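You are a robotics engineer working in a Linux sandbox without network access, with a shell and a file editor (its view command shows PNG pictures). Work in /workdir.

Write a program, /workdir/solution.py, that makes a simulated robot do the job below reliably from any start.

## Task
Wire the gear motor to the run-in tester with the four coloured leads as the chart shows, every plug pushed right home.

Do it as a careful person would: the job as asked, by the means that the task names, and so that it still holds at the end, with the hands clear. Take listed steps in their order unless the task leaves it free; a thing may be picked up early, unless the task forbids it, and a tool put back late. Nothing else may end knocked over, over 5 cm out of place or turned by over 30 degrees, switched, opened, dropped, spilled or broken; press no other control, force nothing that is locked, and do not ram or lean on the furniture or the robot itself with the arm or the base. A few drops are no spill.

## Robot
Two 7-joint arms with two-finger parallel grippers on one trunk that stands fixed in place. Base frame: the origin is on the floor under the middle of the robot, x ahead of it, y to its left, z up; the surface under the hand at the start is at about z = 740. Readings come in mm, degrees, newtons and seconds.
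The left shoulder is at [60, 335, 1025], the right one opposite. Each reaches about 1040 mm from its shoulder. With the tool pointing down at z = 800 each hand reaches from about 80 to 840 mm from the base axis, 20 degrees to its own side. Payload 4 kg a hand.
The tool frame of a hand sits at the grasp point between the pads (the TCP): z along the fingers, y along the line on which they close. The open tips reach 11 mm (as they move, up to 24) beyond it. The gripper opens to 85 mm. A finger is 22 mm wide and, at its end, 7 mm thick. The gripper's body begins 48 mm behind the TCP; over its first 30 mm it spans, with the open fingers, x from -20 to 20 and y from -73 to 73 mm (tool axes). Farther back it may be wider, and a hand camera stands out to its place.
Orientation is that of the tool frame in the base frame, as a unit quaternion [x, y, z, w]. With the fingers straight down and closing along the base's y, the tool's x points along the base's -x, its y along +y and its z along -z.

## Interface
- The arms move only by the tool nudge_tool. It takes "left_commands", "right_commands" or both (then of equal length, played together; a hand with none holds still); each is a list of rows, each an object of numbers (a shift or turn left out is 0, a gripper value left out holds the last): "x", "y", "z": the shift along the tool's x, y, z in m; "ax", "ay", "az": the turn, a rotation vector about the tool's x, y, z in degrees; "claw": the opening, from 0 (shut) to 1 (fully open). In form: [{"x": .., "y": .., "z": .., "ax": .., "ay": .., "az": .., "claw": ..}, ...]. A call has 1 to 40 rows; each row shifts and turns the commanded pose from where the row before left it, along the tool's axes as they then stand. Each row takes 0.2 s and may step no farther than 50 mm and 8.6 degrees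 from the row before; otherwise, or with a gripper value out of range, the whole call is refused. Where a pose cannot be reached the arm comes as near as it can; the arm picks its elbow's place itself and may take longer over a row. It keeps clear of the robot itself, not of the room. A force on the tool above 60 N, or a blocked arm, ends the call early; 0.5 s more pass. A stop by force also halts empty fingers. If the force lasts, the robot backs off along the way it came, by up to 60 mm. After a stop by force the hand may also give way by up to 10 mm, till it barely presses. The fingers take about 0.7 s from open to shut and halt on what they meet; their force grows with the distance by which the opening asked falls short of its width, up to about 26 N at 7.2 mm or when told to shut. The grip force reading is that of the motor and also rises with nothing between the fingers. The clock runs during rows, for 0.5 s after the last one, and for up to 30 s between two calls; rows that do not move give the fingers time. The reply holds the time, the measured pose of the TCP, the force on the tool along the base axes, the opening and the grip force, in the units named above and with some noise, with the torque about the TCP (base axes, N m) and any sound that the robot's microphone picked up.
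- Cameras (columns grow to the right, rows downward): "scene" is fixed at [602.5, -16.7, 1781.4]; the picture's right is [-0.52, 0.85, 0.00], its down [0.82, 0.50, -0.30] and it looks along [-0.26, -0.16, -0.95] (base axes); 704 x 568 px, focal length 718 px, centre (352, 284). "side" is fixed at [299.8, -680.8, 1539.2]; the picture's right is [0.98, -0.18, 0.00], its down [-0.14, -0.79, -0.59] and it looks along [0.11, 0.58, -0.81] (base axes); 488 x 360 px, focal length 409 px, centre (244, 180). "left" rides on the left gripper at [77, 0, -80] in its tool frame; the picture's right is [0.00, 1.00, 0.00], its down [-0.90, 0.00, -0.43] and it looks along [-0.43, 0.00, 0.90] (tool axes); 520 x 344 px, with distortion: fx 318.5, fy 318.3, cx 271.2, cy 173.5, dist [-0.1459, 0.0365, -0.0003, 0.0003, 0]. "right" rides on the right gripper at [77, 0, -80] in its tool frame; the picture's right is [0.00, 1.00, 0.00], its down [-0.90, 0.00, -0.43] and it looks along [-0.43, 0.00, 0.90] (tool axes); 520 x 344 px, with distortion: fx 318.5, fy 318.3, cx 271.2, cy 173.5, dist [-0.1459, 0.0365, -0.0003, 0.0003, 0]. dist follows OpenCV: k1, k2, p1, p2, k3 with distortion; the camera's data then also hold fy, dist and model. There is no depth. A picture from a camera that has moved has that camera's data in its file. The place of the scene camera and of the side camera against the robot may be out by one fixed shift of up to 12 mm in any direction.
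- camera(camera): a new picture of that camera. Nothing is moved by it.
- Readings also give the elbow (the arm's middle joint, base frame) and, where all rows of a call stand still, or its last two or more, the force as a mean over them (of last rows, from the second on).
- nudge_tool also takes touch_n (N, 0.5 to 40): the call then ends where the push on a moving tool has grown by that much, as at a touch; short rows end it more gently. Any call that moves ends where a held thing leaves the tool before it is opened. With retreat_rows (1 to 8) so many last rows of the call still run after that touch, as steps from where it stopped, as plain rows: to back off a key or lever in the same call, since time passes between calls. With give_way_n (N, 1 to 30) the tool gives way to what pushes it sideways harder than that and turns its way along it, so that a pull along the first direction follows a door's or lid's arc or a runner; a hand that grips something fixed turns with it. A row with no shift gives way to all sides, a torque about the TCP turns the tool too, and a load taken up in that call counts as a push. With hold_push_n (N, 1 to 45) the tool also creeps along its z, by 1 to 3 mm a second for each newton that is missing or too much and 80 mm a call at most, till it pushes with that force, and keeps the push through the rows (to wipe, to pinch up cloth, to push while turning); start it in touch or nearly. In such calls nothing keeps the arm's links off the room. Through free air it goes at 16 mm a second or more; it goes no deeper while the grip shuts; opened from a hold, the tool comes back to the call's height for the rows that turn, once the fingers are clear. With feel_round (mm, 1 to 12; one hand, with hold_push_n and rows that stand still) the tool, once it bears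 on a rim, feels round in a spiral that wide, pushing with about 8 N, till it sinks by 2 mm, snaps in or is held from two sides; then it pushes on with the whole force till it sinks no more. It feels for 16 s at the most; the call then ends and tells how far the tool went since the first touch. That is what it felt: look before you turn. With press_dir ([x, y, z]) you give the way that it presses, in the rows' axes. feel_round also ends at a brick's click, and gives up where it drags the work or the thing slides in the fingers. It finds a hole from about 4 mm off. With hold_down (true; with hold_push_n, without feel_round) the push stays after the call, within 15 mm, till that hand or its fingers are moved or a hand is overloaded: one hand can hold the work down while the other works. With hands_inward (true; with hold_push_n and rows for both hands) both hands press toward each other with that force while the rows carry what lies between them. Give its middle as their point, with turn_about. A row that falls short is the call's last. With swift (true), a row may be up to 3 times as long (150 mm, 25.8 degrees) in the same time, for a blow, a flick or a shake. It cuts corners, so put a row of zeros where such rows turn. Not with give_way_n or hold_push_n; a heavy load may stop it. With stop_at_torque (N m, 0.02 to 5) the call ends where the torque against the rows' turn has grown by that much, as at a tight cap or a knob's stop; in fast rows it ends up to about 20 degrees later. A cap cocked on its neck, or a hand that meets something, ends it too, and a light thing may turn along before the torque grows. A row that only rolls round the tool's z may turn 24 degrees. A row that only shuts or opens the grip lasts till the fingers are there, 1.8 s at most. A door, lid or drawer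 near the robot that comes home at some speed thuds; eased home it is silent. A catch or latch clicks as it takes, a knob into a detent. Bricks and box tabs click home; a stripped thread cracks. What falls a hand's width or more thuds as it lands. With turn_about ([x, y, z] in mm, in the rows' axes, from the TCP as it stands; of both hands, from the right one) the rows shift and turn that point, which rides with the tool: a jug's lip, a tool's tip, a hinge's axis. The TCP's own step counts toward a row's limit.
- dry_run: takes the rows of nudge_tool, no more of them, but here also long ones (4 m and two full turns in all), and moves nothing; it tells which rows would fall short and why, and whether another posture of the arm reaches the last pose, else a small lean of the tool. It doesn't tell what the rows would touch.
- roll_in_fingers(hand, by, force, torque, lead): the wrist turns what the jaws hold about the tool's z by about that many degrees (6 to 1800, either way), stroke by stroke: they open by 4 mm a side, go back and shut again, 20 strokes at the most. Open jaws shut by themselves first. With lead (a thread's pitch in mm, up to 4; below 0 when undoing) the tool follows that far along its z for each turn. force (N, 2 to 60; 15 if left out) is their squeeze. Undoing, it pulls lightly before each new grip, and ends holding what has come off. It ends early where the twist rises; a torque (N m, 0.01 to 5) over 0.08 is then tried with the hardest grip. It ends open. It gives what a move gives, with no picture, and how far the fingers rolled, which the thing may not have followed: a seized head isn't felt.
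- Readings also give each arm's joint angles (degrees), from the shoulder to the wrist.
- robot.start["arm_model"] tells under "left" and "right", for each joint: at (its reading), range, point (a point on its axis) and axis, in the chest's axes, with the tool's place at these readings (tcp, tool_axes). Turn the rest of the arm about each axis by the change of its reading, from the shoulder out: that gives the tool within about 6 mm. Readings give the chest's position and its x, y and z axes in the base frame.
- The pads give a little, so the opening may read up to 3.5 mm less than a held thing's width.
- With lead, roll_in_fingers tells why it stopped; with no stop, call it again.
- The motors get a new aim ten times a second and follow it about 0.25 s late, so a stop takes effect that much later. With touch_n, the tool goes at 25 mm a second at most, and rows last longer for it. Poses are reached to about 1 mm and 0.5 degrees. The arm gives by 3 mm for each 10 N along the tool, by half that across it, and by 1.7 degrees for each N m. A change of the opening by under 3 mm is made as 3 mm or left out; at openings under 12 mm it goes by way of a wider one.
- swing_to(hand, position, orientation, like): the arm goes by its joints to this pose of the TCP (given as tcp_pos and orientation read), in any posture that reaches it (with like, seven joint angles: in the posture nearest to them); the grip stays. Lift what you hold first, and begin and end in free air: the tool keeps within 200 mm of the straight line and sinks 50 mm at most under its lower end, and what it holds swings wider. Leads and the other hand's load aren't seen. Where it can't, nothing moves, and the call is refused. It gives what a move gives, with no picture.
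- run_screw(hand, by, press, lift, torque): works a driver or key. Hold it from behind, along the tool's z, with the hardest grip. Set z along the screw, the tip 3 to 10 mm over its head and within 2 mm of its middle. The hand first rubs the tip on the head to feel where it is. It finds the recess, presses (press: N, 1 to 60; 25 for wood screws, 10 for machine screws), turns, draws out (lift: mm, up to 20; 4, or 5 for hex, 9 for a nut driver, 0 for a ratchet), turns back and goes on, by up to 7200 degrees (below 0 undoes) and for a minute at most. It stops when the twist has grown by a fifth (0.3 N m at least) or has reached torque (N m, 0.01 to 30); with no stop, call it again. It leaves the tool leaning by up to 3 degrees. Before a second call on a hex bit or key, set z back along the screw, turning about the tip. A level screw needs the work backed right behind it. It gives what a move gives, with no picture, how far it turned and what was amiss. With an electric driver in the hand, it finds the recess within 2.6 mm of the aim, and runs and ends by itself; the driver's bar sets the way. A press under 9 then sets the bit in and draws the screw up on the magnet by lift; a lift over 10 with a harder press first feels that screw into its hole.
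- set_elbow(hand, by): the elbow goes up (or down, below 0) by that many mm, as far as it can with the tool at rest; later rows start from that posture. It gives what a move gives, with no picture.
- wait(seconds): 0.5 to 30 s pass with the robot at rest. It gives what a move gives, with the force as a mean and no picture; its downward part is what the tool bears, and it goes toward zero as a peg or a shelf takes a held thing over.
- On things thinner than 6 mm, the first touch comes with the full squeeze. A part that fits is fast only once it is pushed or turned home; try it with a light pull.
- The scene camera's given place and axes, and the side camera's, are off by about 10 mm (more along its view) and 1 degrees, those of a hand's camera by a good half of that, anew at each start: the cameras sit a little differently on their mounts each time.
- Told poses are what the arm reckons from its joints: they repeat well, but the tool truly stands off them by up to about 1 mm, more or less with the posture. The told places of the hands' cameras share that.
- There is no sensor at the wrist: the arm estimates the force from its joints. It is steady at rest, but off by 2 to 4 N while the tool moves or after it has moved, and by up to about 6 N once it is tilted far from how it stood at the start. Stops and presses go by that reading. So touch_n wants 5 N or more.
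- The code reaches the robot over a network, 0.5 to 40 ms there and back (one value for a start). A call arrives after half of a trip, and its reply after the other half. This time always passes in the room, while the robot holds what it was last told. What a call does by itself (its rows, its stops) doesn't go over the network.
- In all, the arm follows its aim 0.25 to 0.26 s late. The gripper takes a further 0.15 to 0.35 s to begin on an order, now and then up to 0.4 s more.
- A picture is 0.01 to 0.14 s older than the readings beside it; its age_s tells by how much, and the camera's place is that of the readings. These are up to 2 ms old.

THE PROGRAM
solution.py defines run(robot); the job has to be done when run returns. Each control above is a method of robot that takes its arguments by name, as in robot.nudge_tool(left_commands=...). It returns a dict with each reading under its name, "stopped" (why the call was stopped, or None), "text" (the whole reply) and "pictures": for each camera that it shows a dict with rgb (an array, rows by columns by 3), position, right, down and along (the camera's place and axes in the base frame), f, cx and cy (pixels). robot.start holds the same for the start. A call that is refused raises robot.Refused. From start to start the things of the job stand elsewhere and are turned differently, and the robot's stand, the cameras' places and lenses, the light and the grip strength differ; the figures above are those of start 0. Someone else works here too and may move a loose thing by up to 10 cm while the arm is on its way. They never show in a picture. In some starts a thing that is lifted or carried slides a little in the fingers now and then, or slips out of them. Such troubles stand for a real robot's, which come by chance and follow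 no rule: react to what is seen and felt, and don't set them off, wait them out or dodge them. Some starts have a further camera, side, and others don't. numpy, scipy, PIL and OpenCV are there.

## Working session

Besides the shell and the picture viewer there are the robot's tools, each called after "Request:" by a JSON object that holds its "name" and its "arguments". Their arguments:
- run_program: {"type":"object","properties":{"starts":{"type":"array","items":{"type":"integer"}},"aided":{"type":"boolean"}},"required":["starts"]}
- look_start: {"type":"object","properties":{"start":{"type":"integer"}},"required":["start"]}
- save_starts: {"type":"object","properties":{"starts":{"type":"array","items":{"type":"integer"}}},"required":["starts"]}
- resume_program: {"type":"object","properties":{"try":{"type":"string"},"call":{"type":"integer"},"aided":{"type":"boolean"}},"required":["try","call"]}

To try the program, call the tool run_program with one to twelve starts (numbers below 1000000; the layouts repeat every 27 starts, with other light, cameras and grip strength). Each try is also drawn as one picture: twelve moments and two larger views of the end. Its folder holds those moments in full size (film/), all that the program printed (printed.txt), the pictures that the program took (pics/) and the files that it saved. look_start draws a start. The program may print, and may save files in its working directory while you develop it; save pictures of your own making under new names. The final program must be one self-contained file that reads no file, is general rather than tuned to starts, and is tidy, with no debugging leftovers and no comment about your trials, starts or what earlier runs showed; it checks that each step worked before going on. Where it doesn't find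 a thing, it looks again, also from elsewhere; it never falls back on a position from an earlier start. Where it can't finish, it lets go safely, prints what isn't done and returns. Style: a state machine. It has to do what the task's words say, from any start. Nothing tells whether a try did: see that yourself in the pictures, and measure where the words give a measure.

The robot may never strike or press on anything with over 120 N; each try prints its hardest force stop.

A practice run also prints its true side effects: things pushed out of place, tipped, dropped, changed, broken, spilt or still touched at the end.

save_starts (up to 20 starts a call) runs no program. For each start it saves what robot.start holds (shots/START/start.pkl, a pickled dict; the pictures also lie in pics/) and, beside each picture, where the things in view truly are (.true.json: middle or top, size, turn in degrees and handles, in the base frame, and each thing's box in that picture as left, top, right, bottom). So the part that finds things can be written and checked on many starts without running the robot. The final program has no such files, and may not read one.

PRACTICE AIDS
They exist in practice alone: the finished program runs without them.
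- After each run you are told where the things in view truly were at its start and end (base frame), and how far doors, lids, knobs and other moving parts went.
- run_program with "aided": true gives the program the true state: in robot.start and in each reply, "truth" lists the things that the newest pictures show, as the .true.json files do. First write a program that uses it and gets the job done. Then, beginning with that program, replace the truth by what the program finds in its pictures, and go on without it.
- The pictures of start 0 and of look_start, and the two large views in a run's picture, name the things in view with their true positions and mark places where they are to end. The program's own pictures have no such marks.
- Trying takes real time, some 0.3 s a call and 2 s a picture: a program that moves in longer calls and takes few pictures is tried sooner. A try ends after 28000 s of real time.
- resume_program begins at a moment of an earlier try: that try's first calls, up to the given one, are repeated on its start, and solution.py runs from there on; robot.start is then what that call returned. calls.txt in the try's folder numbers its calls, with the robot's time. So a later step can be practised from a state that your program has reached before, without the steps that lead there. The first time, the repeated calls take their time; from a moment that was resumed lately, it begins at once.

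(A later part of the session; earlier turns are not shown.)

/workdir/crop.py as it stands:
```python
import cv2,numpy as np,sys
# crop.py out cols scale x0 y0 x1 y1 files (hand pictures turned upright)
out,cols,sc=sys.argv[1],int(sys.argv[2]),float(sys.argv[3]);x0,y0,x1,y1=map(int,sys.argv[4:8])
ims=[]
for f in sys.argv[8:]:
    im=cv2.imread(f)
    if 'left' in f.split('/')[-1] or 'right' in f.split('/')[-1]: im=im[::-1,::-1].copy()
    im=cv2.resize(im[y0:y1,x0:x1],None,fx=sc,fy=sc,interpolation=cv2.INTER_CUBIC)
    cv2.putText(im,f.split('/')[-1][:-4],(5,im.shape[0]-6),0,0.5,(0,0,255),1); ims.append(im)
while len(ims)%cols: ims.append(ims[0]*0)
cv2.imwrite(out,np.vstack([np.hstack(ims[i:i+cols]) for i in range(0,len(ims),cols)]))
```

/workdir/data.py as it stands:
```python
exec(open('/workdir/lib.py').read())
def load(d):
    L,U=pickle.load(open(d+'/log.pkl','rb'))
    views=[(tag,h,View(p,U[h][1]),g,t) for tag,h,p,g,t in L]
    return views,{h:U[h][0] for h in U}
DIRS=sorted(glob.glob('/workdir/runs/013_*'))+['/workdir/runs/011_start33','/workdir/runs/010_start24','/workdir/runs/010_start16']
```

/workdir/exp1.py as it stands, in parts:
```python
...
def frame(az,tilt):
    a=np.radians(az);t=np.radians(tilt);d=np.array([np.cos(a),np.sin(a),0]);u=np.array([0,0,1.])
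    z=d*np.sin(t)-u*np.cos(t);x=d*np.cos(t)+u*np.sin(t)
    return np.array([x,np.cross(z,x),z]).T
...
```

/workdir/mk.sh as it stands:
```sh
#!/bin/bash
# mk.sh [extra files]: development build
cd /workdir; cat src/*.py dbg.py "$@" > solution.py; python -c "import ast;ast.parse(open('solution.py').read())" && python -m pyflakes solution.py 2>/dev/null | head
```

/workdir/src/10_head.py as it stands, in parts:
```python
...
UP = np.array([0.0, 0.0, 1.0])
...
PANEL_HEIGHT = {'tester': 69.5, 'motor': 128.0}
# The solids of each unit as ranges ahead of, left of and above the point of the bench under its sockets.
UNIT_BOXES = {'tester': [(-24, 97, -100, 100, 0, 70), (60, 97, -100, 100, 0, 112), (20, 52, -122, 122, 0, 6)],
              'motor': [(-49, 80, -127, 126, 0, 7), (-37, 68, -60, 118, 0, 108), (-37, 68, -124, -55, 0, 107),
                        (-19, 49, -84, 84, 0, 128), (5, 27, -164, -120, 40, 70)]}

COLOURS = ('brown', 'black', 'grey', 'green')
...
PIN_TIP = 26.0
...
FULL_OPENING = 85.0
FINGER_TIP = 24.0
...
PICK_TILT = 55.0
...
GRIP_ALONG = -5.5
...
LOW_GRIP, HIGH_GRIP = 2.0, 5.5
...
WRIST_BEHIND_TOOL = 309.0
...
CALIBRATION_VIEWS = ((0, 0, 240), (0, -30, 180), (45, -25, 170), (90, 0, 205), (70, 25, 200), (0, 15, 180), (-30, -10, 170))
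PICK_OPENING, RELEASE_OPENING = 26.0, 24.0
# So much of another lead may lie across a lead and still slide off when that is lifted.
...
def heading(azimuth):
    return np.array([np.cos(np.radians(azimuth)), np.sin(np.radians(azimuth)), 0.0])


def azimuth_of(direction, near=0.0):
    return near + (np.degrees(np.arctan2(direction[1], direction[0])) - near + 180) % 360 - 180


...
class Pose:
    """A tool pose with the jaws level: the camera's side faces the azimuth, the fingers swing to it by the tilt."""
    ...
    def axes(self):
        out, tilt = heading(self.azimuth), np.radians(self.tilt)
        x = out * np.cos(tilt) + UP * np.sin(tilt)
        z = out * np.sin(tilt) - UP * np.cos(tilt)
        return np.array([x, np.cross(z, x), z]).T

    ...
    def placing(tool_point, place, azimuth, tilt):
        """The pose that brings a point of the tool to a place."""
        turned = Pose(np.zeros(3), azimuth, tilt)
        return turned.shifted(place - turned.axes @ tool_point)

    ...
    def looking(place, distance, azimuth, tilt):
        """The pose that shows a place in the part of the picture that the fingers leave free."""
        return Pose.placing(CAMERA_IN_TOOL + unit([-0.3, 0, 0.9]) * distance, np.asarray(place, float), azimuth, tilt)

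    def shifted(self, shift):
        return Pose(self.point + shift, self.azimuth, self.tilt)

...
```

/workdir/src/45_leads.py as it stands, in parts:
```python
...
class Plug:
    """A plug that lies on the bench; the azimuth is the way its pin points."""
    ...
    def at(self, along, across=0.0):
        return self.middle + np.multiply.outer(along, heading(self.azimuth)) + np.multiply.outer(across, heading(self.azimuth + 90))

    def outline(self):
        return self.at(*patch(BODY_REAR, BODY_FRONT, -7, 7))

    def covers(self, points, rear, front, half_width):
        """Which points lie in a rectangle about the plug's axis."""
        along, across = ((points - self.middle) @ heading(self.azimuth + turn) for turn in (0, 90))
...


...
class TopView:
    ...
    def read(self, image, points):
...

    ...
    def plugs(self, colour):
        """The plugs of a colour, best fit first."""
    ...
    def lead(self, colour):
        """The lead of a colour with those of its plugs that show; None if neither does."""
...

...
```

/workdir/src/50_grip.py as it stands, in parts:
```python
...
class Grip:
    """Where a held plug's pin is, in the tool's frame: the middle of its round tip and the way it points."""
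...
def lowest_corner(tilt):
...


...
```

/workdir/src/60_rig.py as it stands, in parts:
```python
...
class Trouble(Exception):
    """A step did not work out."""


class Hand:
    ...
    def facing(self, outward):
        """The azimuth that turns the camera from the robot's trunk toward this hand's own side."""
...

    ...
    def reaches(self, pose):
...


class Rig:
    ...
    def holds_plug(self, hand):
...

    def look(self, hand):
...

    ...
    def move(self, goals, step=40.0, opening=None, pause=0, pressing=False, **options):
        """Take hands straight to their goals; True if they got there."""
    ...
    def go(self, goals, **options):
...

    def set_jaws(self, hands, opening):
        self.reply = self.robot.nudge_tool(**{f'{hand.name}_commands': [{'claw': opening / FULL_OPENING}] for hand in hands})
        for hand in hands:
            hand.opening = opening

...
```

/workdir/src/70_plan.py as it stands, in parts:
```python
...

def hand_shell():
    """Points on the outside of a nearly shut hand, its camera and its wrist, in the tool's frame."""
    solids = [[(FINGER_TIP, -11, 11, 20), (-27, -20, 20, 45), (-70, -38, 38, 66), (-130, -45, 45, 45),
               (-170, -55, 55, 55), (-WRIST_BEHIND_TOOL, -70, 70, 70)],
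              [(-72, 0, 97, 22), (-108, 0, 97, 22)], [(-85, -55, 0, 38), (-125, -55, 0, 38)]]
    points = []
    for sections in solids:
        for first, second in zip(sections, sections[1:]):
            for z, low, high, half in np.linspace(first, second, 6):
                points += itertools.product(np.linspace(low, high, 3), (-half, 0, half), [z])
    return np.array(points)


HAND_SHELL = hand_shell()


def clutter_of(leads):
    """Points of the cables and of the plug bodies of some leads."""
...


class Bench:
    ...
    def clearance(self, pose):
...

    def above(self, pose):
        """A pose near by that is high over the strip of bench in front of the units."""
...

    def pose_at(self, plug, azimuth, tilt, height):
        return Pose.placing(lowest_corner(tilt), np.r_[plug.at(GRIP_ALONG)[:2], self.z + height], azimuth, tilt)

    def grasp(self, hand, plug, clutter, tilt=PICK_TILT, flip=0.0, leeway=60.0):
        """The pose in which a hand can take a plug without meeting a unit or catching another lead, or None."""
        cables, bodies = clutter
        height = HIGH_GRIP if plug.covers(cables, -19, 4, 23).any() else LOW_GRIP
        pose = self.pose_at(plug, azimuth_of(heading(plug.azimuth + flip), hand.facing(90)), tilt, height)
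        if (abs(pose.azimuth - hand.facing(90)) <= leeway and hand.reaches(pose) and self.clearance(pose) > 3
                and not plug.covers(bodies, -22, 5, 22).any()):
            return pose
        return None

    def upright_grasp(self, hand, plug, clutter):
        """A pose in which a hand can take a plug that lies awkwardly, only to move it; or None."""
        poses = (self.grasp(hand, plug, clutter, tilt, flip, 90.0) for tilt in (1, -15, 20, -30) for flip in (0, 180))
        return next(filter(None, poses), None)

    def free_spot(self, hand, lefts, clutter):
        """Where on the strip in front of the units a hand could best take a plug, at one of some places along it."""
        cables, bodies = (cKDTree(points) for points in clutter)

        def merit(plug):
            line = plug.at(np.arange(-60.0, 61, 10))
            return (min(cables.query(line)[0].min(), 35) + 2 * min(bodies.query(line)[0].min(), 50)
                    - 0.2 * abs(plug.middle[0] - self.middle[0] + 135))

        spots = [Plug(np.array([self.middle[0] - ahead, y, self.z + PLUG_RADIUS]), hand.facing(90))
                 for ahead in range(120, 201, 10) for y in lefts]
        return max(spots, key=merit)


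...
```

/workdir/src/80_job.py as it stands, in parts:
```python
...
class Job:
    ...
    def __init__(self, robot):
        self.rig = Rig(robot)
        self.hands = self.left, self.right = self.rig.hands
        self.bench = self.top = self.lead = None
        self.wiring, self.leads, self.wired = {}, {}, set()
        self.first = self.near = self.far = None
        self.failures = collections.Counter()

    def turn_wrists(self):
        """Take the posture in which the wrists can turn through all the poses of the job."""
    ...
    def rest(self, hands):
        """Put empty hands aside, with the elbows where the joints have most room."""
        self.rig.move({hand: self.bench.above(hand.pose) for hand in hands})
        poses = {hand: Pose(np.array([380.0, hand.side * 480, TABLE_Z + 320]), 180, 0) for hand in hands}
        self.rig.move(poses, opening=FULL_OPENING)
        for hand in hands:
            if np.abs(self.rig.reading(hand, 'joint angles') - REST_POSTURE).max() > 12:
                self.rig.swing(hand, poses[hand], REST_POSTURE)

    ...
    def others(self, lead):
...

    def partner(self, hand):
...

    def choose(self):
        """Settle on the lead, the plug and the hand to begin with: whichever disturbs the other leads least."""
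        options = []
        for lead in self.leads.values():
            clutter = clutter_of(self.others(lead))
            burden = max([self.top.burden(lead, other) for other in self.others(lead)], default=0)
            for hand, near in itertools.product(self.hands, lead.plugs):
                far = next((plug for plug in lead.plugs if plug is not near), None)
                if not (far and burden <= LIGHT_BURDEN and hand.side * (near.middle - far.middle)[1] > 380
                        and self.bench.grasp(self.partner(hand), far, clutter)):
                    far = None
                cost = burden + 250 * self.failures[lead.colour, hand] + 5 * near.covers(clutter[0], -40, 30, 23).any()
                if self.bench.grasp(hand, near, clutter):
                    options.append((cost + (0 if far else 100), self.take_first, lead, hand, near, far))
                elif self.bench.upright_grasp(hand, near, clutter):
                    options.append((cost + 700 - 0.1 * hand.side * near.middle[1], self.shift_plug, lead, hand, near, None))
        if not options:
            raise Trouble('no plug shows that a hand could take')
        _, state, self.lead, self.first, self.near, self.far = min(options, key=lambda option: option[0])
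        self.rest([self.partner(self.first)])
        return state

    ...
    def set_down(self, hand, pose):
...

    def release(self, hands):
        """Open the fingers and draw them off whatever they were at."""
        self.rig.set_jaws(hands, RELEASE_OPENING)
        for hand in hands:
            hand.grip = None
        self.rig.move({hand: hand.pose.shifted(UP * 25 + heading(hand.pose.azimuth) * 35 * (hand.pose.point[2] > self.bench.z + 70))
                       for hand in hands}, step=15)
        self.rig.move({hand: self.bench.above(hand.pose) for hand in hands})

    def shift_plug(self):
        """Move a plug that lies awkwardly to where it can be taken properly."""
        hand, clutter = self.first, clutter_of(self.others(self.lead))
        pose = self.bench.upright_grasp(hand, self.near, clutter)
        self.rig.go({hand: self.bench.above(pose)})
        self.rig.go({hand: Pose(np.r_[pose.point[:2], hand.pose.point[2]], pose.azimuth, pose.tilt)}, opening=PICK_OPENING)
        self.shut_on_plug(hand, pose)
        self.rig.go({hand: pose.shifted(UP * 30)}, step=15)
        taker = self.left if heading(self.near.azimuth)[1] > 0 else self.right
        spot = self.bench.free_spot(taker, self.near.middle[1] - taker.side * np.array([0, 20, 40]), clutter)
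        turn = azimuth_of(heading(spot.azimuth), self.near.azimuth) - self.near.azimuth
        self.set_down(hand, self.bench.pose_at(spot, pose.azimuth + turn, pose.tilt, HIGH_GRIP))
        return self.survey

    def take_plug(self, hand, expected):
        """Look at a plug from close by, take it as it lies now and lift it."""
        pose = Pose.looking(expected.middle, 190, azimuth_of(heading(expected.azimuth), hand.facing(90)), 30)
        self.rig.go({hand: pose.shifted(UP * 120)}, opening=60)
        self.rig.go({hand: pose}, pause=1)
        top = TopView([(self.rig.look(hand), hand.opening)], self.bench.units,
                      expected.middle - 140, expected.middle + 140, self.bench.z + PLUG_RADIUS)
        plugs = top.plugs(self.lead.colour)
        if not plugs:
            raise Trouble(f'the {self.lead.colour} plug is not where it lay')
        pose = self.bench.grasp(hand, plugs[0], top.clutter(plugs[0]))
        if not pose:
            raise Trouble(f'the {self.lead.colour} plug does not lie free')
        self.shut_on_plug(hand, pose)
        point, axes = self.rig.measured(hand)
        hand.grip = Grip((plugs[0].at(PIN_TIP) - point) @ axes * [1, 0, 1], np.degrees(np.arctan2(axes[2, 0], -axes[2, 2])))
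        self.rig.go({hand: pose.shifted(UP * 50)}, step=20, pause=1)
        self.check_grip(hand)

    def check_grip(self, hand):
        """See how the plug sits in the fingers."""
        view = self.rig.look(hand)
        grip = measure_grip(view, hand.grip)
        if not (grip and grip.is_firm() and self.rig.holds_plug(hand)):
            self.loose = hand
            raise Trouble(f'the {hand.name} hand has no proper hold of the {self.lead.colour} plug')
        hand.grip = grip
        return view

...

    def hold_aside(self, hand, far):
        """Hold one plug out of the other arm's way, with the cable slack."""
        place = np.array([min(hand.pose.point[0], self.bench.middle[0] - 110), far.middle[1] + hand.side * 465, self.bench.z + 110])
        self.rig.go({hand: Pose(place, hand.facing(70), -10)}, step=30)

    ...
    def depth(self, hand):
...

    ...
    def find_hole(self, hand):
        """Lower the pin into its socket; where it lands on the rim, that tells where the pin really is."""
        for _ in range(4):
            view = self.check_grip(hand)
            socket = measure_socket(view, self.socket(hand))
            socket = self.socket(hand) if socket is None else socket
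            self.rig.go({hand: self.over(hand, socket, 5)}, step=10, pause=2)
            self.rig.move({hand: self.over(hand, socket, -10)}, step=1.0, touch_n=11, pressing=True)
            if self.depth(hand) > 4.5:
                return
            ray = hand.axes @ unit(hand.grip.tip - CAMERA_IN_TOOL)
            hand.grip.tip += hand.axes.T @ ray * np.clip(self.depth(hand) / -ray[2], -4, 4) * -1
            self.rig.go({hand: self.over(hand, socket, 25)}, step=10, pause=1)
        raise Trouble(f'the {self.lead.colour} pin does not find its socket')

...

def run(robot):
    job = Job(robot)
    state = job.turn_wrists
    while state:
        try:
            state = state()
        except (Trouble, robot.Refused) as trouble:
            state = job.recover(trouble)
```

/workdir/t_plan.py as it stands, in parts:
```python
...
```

```bash
cd /workdir; d=$(ls -d runs/* | tail -1); echo $d; cat $d/trace.txt | cut -c1-200 | grep -v "^  pic" | awk 'NR<9 || !/^  mv/ || /!!!/'; python crop.py tmp/a.png 5 1.3 150 100 350 300 $(ls $d/pics/*_left.png | awk 'NR%2==0')
```

```text
runs/018_start7
STATE 0 _exp 210.4 None
  mv l 211.1 [374.8 255.3 984.5] 180 13 err 0.8 0.2 q [-36, 32, -71, 101, -157, -80, -42] F [ 0.9  0.9 -0.1] g 85.2   
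  mv r 211.1 [ 374.8 -184.   984. ] 180 13 err 0.8 0.3 q [-5, 22, -36, 98, -174, -76, -32] F [-0.2  1.9 -1.9] g 85.2   
  mv l 214.0 [ 380.  480. 1060.] 180 0 err 0.3 0.1 q [-84, 28, -87, 95, -152, -84, -6] F [-1.   1.4 -0.7] g 85.2   
  mv r 214.0 [ 380. -480. 1060.] 180 0 err 0.8 0.4 q [-53, 9, -33, 96, -175, -77, 20] F [ 0.4  3.3 -0.8] g 85.2   
  swing ('right', 217.2, [-83.0, 28.0, -87.0, 95.0, -152.0, -84.0, -6.0])
  mv l 220.5 [351.5 237.9 823.7] 90 30 err 0.7 0.2 q [0, 55, -64, 117, -121, -84, -9] F [-0.7  2.2 -0.2] g 60.5   
  clutter (array([352. , 302.7, 747.3]), 91, np.float64(0.9), 'cables', 0, 'bodies', 0)
YAW 16 2
  set_jaws (0, [14.5], '')
  prior Grip(tip=array([12. , -0. , 47.9]), pitch=np.float64(54.904016143597204))
  measure_grip (array([12.3,  0.5, 48.2]), np.float64(54.8))
  truth [(array([-1.6,  0.1, 27.1]), 89)] prior middle [-2.9  0.  26.6]
  set_jaws (26, [26.0], '')
  clutter (array([351.7, 304.4, 747.3]), 88, np.float64(0.9), 'cables', 0, 'bodies', 0)
YAW 25 2
  set_jaws (0, [14.5], '')
  prior Grip(tip=array([11.7, -0. , 47. ]), pitch=np.float64(54.80922796386078))
  measure_grip (array([12.4,  0.2, 47.9]), np.float64(54.7))
  truth [(array([-1.8, -0.4, 27.1]), 90)] prior middle [-3.2  0.  25.8]
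  set_jaws (26, [26.0], '')
  clutter (array([352.7, 305.9, 747.3]), 90, np.float64(0.91), 'cables', 0, 'bodies', 0)
YAW 34 2
  set_jaws (0, [14.0], '')
  prior Grip(tip=array([10.4, -0. , 47.6]), pitch=np.float64(55.059826217776))
  measure_grip (array([11.9, -0.1, 49.6]), np.float64(55.0))
  truth [(array([-2.5, -0.2, 28.5]), 89)] prior middle [-4.5  0.  26.2]
  set_jaws (26, [26.0], '')
  clutter (array([353.7, 309. , 747.3]), 90, np.float64(0.89), 'cables', 0, 'bodies', 0)
YAW 25 5.5
  set_jaws (0, [14.5], '')
  prior Grip(tip=array([ 8.2, -0. , 49.5]), pitch=np.float64(54.83596540479908))
  measure_grip (array([ 9.7,  0.1, 51.5]), np.float64(54.7))
  truth [(array([-5.2,  0.5, 30. ]), 92)] prior middle [-6.8  0.  28.2]
  set_jaws (26, [26.0], '')
  clutter (array([354.2, 312.3, 747.3]), 89, np.float64(0.91), 'cables', 0, 'bodies', 0)
YAW 34 5.5
  set_jaws (0, [14.5], '')
  prior Grip(tip=array([ 8.5, -0. , 49.2]), pitch=np.float64(54.780836183099886))
  measure_grip (array([11.1, -1.9, 52.7]), np.float64(54.7))
  truth [(array([-3.7, -0.9, 31.9]), 90)] prior middle [-6.5  0.  28. ]
  set_jaws (26, [26.0], '')
```

View /workdir/tmp/a.png

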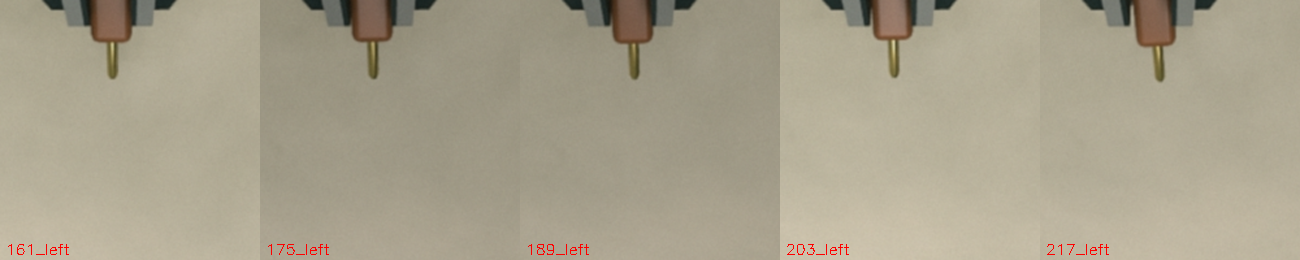

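```bash
cd /workdir && cat > ed.py <<'E'
def sub(p,a,b):
    p='/workdir/src/'+p if not p.startswith('/') else p; s=open(p).read(); assert s.count(a)==1,(p,a[:60],s.count(a)); open(p,'w').write(s.replace(a,b))
def between(p,a,b,new):
    p='/workdir/src/'+p; s=open(p).read(); i=s.index(a); j=s.index(b,i) if b else len(s); open(p,'w').write(s[:i]+new+s[j:])
E
python - <<'E'
from ed import *
sub('10_head.py','''# The solids of each unit as ranges ahead of, left of and above the point of the bench under its sockets.
UNIT_BOXES = {'tester': [(-24, 97, -100, 100, 0, 70), (60, 97, -100, 100, 0, 112), (20, 52, -122, 122, 0, 6)],''',
'''# The boxes that each unit and the plugs in it fill: ahead of, left of and above the bench under its sockets.
UNIT_BOXES = {'tester': [(-24, 97, -100, 100, 0, 70), (60, 97, -100, 100, 0, 112), (20, 52, -122, 122, 0, 6),
                         (-7, 7, -64, 64, 70, 150)],''')
sub('10_head.py','''(5, 27, -164, -120, 40, 70)]}''','''(5, 27, -164, -120, 40, 70), (-7, 7, -64, 64, 128, 208)]}''')
sub('10_head.py','PICK_OPENING, RELEASE_OPENING = 26.0, 24.0','''PICK_OPENING, RELEASE_OPENING = 27.0, 24.0
# The shutting jaws square up a plug that lies askew by this much.
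PICK_YAWS = (0, 8, -8, 16, -16, 24, -24, 32, -32)''')
between('70_plan.py','def hand_shell','HAND_SHELL =','''def hand_shell():
    """Points on the outside of a nearly shut hand, its camera and its wrist, in the tool's frame."""
    blocks = [[(FINGER_TIP, -11, 11, 20), (-27, -20, 20, 45), (-70, -20, 20, 66), (-100, -38, 38, 45)],
              [(-72, 0, 97, 22), (-108, 0, 97, 22)], [(-85, -55, 0, 38), (-125, -55, 0, 38)]]
    points = []
    for sections in blocks:
        for first, second in zip(sections, sections[1:]):
            for z, low, high, half in np.linspace(first, second, 6):
                points += itertools.product(np.linspace(low, high, 3), (-half, 0, half), [z])
    for z, radius in np.linspace((-110, 52), (-WRIST_BEHIND_TOOL, 72), 12):
        points += [heading(azimuth) * radius + UP * z for azimuth in range(0, 360, 30)]
    return np.array(points)


''')
between('70_plan.py','    def pose_at','    def free_spot','''    def pose_at(self, plug, azimuth, tilt, height):
        return Pose.placing(lowest_corner(tilt), np.r_[plug.at(GRIP_ALONG)[:2], self.z + height], azimuth, tilt)

    def grasp(self, hand, plug, clutter, tilt=PICK_TILT, flip=0.0, leeway=50.0):
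        """The pose in which a hand can take a plug without meeting a unit or catching another lead, or None."""
        cables, bodies = clutter
        for yaw in PICK_YAWS:
            jaws = plug.turned(yaw)
            height = HIGH_GRIP if jaws.covers(cables, -19, 4, 23.5).any() else LOW_GRIP
            pose = self.pose_at(jaws, azimuth_of(heading(jaws.azimuth + flip), hand.facing(90)), tilt, height)
            if (abs(pose.azimuth - hand.facing(90)) <= leeway and hand.reaches(pose) and self.clearance(pose) > 4
                    and not jaws.covers(bodies, -22, 5, 22).any()):
                return pose
        return None

    def upright_grasp(self, hand, plug, clutter):
        """A pose in which a hand can take a plug that lies awkwardly, only to move it; or None."""
        poses = (self.grasp(hand, plug, clutter, tilt, flip, 90.0) for tilt in (1, -15, 20, -30) for flip in (0, 180))
        return next(filter(None, poses), None)

    def close_look(self, plug, azimuth):
        poses = (Pose.looking(plug.middle, distance, azimuth, 30) for distance in range(190, 350, 15))
        return next(pose for pose in poses if self.clearance(pose) > 8 or pose.point[2] > self.z + 200)

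''')
sub('45_leads.py','''    def outline(self):''','''    def turned(self, yaw):
        """The plug once jaws that are turned against it have shut on it."""
        return Plug(self.at(GRIP_ALONG + 0.06 * abs(yaw)) - heading(self.azimuth + yaw) * GRIP_ALONG, self.azimuth + yaw)

    def outline(self):''')
sub('80_job.py','''        pose = Pose.looking(expected.middle, 190, azimuth_of(heading(expected.azimuth), hand.facing(90)), 30)
        self.rig.go({hand: pose.shifted(UP * 120)}, opening=60)
        self.rig.go({hand: pose}, pause=1)
''','''        planned = self.bench.grasp(hand, expected, clutter_of([]))
        pose = self.bench.close_look(expected, planned.azimuth if planned else hand.facing(90))
        self.rig.go({hand: pose.shifted(UP * (self.bench.z + 220 - pose.point[2]))}, opening=PICK_OPENING)
        self.rig.go({hand: pose}, pause=1)
''')
sub('80_job.py','''        hand.grip = Grip((plugs[0].at(PIN_TIP) - point) @ axes * [1, 0, 1], np.degrees(np.arctan2(axes[2, 0], -axes[2, 2])))
''','''        tip = plugs[0].middle + heading(pose.azimuth) * PIN_TIP
        hand.grip = Grip((tip - point) @ axes * [1, 0, 1], np.degrees(np.arctan2(axes[2, 0], -axes[2, 2])))
''')
sub('80_job.py','''                if self.bench.grasp(hand, near, clutter):
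''','''                if self.bench.grasp(hand, near, clutter):
''')
E
python t_plan.py
```

```text
1 [485. -75. 740.] brown:take_:l green:take_:r:HANG grey:take_:r:HANG black:take_:l
2 [485. -75. 740.] grey:take_:l brown:take_:r:HANG black:take_:l:HANG green:take_:r:HANG
3 [485. -25. 740.] brown:take_:l black:take_:l grey:take_:l green:take_:r:HANG
5 [ 435. -125.  740.] brown:take_:l grey:take_:r:HANG black:take_:l green:take_:l:HANG
8 [485. -75. 740.] black:take_:l:HANG brown:take_:l:HANG green:take_:r:HANG grey:take_:r:HANG
14 [435. -75. 740.] brown:take_:l black:take_:l green:take_:l grey:take_:r:HANG
15 [485. -75. 740.] brown:take_:l black:take_:r:HANG grey:take_:r:HANG green:take_:r:HANG
16 [ 435. -175.  740.] brown:take_:r green:take_:r black:take_:l grey:take_:l
18 [435. -26. 740.] brown:take_:l black:take_:l grey:take_:r green:take_:l
20 [ 535. -125.  740.] black:take_:l green:take_:r:HANG grey:take_:r brown:take_:l
6 [435. -75. 740.] brown:take_:l black:take_:l green:take_:l grey:take_:r:HANG
24 [585.  25. 740.] black:take_:l grey:take_:l green:take_:l brown:take_:l:HANG
16 [ 436. -174.  740.] brown:take_:r green:take_:r black:take_:l grey:take_:l
Grip(tip=array([11.16,  0.  , 46.94]), pitch=55.0)
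```

```bash
cd /workdir && python - <<'E'
from ed import *
sub('60_rig.py','''    """A step did not work out."""
''','''    """A step did not work out; the hand is the one whose hold is to blame, if any."""

    def __init__(self, message, hand=None):
        super().__init__(message)
        self.hand = hand
''')
sub('60_rig.py','''    def set_jaws(self''','''    def wait(self, seconds):
        self.reply = self.robot.wait(seconds=seconds)

    def set_jaws(self''')
sub('80_job.py','''            self.loose = hand
            raise Trouble(f'the {hand.name} hand has no proper hold of the {self.lead.colour} plug')
''','''            raise Trouble(f'the {hand.name} hand has no proper hold of the {self.lead.colour} plug', hand)
''')
sub('80_job.py','''        self.failures = collections.Counter()
''','''        self.failures = collections.Counter()
        self.trouble = None
''')
between('80_job.py','    def release(self, hands):','    def shift_plug','''    def release(self, hands):
        """Open the fingers and draw them off whatever they were at."""
        self.rig.set_jaws(hands, RELEASE_OPENING)
        for hand in hands:
            hand.grip = None
        self.rig.move({hand: hand.pose.shifted(UP * 25 + heading(hand.pose.azimuth) * 35 * (hand.pose.point[2] > self.bench.z + 70))
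                       for hand in hands}, step=15, pause=1)

''')
sub('80_job.py','''        self.rig.move({hand: self.bench.above(hand.pose) for hand in hands})
        poses =''','''        self.rig.move({hand: self.bench.above(hand.pose) for hand in hands})
        poses =''')
between('80_job.py',"        raise Trouble(f'the {self.lead.colour} pin does not find",'def run(robot)','''        raise Trouble(f'the {self.lead.colour} pin does not find its socket', hand)

    def push_home(self):
        for hand in self.hands:
            self.rig.move({hand: hand.pose.shifted(-UP * 24)}, step=1.5, touch_n=24, pressing=True)
            if self.depth(hand) < 14:
                raise Trouble(f'the {self.lead.colour} plug does not go home', hand)
        self.release(self.hands)
        return self.inspect

    def inspect(self):
        for hand in self.hands:
            self.rig.look(hand)
        self.wired.add(self.lead.colour)
        return self.survey if len(self.wired) < len(COLOURS) else self.finish

    def finish(self):
        self.rest(self.hands)

    def put_down(self, hand):
        """Lay a held plug on a free spot on the hand's own side; the plug as it then lies."""
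        lefts = np.clip(self.bench.middle[1] + hand.side * np.array([220, 260, 300]), *sorted([hand.side * 20, hand.side * 400]))
        spot = self.bench.free_spot(hand, lefts, clutter_of(self.others(self.lead)))
        other = self.partner(hand)
        if self.rig.holds_plug(other):
            self.hold_aside(other, spot, 400)
        pose = self.bench.pose_at(spot, spot.azimuth, PICK_TILT, HIGH_GRIP)
        self.rig.go({hand: self.bench.above(pose)}, step=25)
        self.set_down(hand, pose)
        return spot

    def regroup(self):
        """After a trouble: free the hands that have no proper hold and go on with what is left."""
        self.rig.wait(1.0)
        holders = [hand for hand in self.hands if self.rig.holds_plug(hand)]
        for hand in self.hands:
            if hand not in holders and hand.opening < FULL_OPENING:
                self.release([hand])
                self.rest([hand])
        on_bench = len(holders) == 1 and self.trouble.state == self.take_second and self.failures[self.lead.colour] % 3 == 1
        if on_bench and self.trouble.hand not in holders:
            return self.take_second
        for hand in holders:
            self.rig.move({hand: hand.pose.shifted(UP * 35)}, step=6)
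        if holders:
            self.rig.go({hand: self.bench.above(hand.pose) for hand in holders}, step=25)
        if len(holders) == 2:
            loose = self.trouble.hand or self.right
            self.first, self.far = self.partner(loose), self.put_down(loose)
            return self.take_second
        if holders and (self.trouble.hand in holders or self.failures[self.lead.colour] % 4 == 0):
            self.put_down(holders[0])
        elif holders:
            self.first = holders[0]
            return self.draw_out
        return self.survey

    def recover(self, state, trouble):
        self.trouble, trouble.state = trouble, state
        if self.lead:
            self.failures[self.lead.colour] += 1
            self.failures[self.lead.colour, self.first] += 1
        self.failures[None] += 1
        if self.failures[None] > 4 or not self.bench:
            print('Not done:', trouble)
            return None
        return self.regroup


''')
sub('80_job.py','''    def hold_aside(self, hand, far):''','''    def hold_aside(self, hand, far, span=465):''')
sub('80_job.py','''far.middle[1] + hand.side * 465,''','''far.middle[1] + hand.side * span,''')
sub('80_job.py','''        except (Trouble, robot.Refused) as trouble:
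            state = job.recover(trouble)''','''        except Trouble as trouble:
            state = job.recover(state, trouble)
        except robot.Refused as refusal:
            state = job.recover(state, Trouble(f'the robot refused a call ({refusal})'))''')
sub('/workdir/dbg.py','state = job.recover(trouble)','state = job.recover(state, trouble if isinstance(trouble, Trouble) else Trouble(str(trouble)))')
E
./mk.sh
```

```text
(no output)
```

Request:
{"name": "run_program", "arguments": {"starts": [3,7,8,16], "aided": true}}

```text
start 3: the program ran to its end; ended at 360 s after 315 calls; force stops 0; side effects: rt green lead m is still touched; picture: runs/019_start3/film.png
truly, at the start (base frame, mm): brown test lead middle [366.0, 41.0, 743.0]; brown test plug middle [365.0, 314.0, 747.0], turned 75.0 degrees; brown test plug middle [366.0, -232.0, 747.0], turned 95.0 degrees; black test lead middle [347.0, -135.0, 743.0]; black test plug middle [345.0, 137.0, 747.0], turned 75.0 degrees; black test plug middle [349.0, -409.0, 747.0], turned 96.0 degrees; grey test lead middle [408.0, 12.0, 745.0]; grey test plug middle [411.0, 284.0, 747.0], turned 71.0 degrees; grey test plug middle [399.0, -259.0, 747.0], turned -65.0 degrees; green test lead middle [411.0, -62.0, 743.0]; green test plug middle [434.0, 207.0, 747.0], turned 83.0 degrees; green test plug middle [380.0, -332.0, 747.0], turned 68.0 degrees; wiring chart middle [753.0, -105.0, 873.0], turned -82.0 degrees
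truly, at the end (base frame, mm): brown test lead middle [557.0, 37.0, 926.0]; brown test plug middle [479.0, 182.0, 822.0], turned 0.0 degrees; brown test plug middle [491.0, -118.0, 880.0], turned -179.0 degrees; black test lead middle [545.0, -18.0, 934.0]; black test plug middle [479.0, 144.0, 822.0], turned 0.0 degrees; black test plug middle [491.0, -194.0, 880.0], turned 179.0 degrees; grey test lead middle [559.0, -20.0, 940.0]; grey test plug middle [479.0, 106.0, 823.0], turned 0.0 degrees; grey test plug middle [491.0, -156.0, 880.0], turned -179.0 degrees; green test lead middle [328.0, 93.0, 1133.0]; green test plug middle [326.0, 91.0, 860.0], turned 37.0 degrees; green test plug middle [382.0, 130.0, 1344.0], turned 34.0 degrees
Not done: a move fell short (out of reach)
g:None take_first:brown g:brown take_first:black g:black take_first:grey g:grey take_first:green draw_out:green [326s a move fell short (out of reach)] regroup:green draw_out:green [337s a move fell short (out of reach)] regroup:green draw_out:green [346s a move fell short (out of reach)] regroup:green draw_out:green [352s a move fell short (out of reach)] regroup:green [360s a move fell short (out of reach)] | wired 3 t 360.0

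start 7: the program ran to its end; ended at 469 s after 373 calls; force stops 0; side effects: none; picture: runs/019_start7/film.png
truly, at the start (base frame, mm): brown test lead middle [360.0, 30.0, 743.0]; brown test plug middle [352.0, 303.0, 747.0], turned 85.0 degrees; brown test plug middle [367.0, -243.0, 747.0], turned 96.0 degrees; black test lead middle [271.0, -140.0, 743.0]; black test plug middle [275.0, 133.0, 747.0], turned 82.0 degrees; black test plug middle [260.0, -413.0, 747.0], turned 91.0 degrees; grey test lead middle [294.0, 56.0, 743.0]; grey test plug middle [289.0, 329.0, 747.0], turned 85.0 degrees; grey test plug middle [300.0, -217.0, 747.0], turned 83.0 degrees; green test lead middle [348.0, -100.0, 743.0]; green test plug middle [342.0, 173.0, 747.0], turned 74.0 degrees; green test plug middle [355.0, -373.0, 747.0], turned 96.0 degrees; wiring chart middle [739.0, -140.0, 873.0], turned -96.0 degrees
truly, at the end (base frame, mm): brown test lead middle [558.0, -13.0, 921.0]; brown test plug middle [479.0, 132.0, 822.0], turned 0.0 degrees; brown test plug middle [491.0, -168.0, 880.0], turned -179.0 degrees; black test lead middle [546.0, -62.0, 927.0]; black test plug middle [479.0, 94.0, 822.0], turned 1.0 degrees; black test plug middle [491.0, -244.0, 880.0], turned 180.0 degrees; grey test lead middle [556.0, -68.0, 942.0]; grey test plug middle [479.0, 56.0, 822.0], turned -1.0 degrees; grey test plug middle [491.0, -206.0, 880.0], turned 180.0 degrees; green test lead middle [509.0, -117.0, 890.0]; green test plug middle [479.0, 18.0, 822.0], turned 0.0 degrees; green test plug middle [491.0, -282.0, 880.0], turned 170.0 degrees
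g:None take_first:brown g:brown take_first:black [181s the black plug is not where it lay] regroup:black [197s the black plug is not where it lay] regroup:black draw_out:black [267s the black pin does not find its socket] regroup:black g:black take_first:grey g:grey take_first:green finish:green | wired 4 t 468.8

start 8: the program ran to its end; ended at 521 s after 394 calls; force stops 0; side effects: none; picture: runs/019_start8/film.png
truly, at the start (base frame, mm): brown test lead middle [399.0, -148.0, 744.0]; brown test plug middle [376.0, 120.0, 747.0], turned 73.0 degrees; brown test plug middle [448.0, -416.0, 747.0], turned 61.0 degrees; black test lead middle [319.0, -50.0, 743.0]; black test plug middle [357.0, 221.0, 747.0], turned 68.0 degrees; black test plug middle [281.0, -320.0, 747.0], turned 87.0 degrees; grey test lead middle [408.0, -27.0, 744.0]; grey test plug middle [430.0, 243.0, 747.0], turned -180.0 degrees; grey test plug middle [403.0, -297.0, 747.0], turned -38.0 degrees; green test lead middle [393.0, -146.0, 743.0]; green test plug middle [448.0, 118.0, 747.0], turned 116.0 degrees; green test plug middle [335.0, -412.0, 747.0], turned 17.0 degrees; wiring chart middle [744.0, 53.0, 873.0], turned -90.0 degrees
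truly, at the end (base frame, mm): brown test lead middle [559.0, -7.0, 915.0]; brown test plug middle [479.0, 132.0, 822.0], turned 0.0 degrees; brown test plug middle [491.0, -168.0, 880.0], turned -180.0 degrees; black test lead middle [549.0, -62.0, 914.0]; black test plug middle [479.0, 94.0, 822.0], turned 90.0 degrees; black test plug middle [491.0, -244.0, 880.0], turned 180.0 degrees; grey test lead middle [561.0, -57.0, 921.0]; grey test plug middle [479.0, 56.0, 822.0], turned 90.0 degrees; grey test plug middle [491.0, -206.0, 880.0], turned -180.0 degrees; green test lead middle [519.0, -100.0, 897.0]; green test plug middle [479.0, 18.0, 822.0], turned 91.0 degrees; green test plug middle [491.0, -282.0, 880.0], turned 170.0 degrees
g:None take_first:black draw_out:black [126s the black plug is not where it lay] regroup:black [144s the black plug is not where it lay] regroup:black draw_out:black [183s the black plug is not where it lay] regroup:black draw_out:black g:black take_first:brown draw_out:brown g:brown take_first:green draw_out:green g:green take_first:grey draw_out:grey finish:grey | wired 4 t 521.0

start 16: the program ran to its end; ended at 467 s after 375 calls; force stops 0; side effects: none; picture: runs/019_start16/film.png
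truly, at the start (base frame, mm): brown test lead middle [331.0, -198.0, 744.0]; brown test plug middle [295.0, 38.0, 747.0], turned -40.0 degrees; brown test plug middle [312.0, -465.0, 747.0], turned 53.0 degrees; black test lead middle [284.0, -106.0, 743.0]; black test plug middle [320.0, 164.0, 747.0], turned 124.0 degrees; black test plug middle [236.0, -374.0, 747.0], turned 50.0 degrees; grey test lead middle [304.0, -72.0, 743.0]; grey test plug middle [276.0, 197.0, 747.0], turned 54.0 degrees; grey test plug middle [334.0, -342.0, 747.0], turned 69.0 degrees; green test lead middle [265.0, -167.0, 744.0]; green test plug middle [258.0, 104.0, 747.0], turned 32.0 degrees; green test plug middle [274.0, -439.0, 747.0], turned 138.0 degrees; wiring chart middle [674.0, -236.0, 873.0], turned -77.0 degrees
truly, at the end (base frame, mm): brown test lead middle [509.0, -121.0, 906.0]; brown test plug middle [429.0, 32.0, 822.0], turned -1.0 degrees; brown test plug middle [441.0, -268.0, 880.0], turned 155.0 degrees; black test lead middle [506.0, -166.0, 919.0]; black test plug middle [429.0, -6.0, 822.0], turned -1.0 degrees; black test plug middle [441.0, -344.0, 880.0], turned -137.0 degrees; grey test lead middle [500.0, -170.0, 924.0]; grey test plug middle [429.0, -44.0, 822.0], turned 0.0 degrees; grey test plug middle [441.0, -306.0, 880.0], turned -140.0 degrees; green test lead middle [507.0, -219.0, 919.0]; green test plug middle [429.0, -82.0, 822.0], turned 0.0 degrees; green test plug middle [441.0, -382.0, 880.0], turned -146.0 degrees; wiring chart middle [674.0, -236.0, 873.0], turned -77.0 degrees
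g:None take_first:brown g:brown take_first:green g:green take_first:black g:black take_first:grey [341s the grey plug does not go home] regroup:grey [402s the grey pin does not find its socket] regroup:grey finish:grey | wired 4 t 467.4
```

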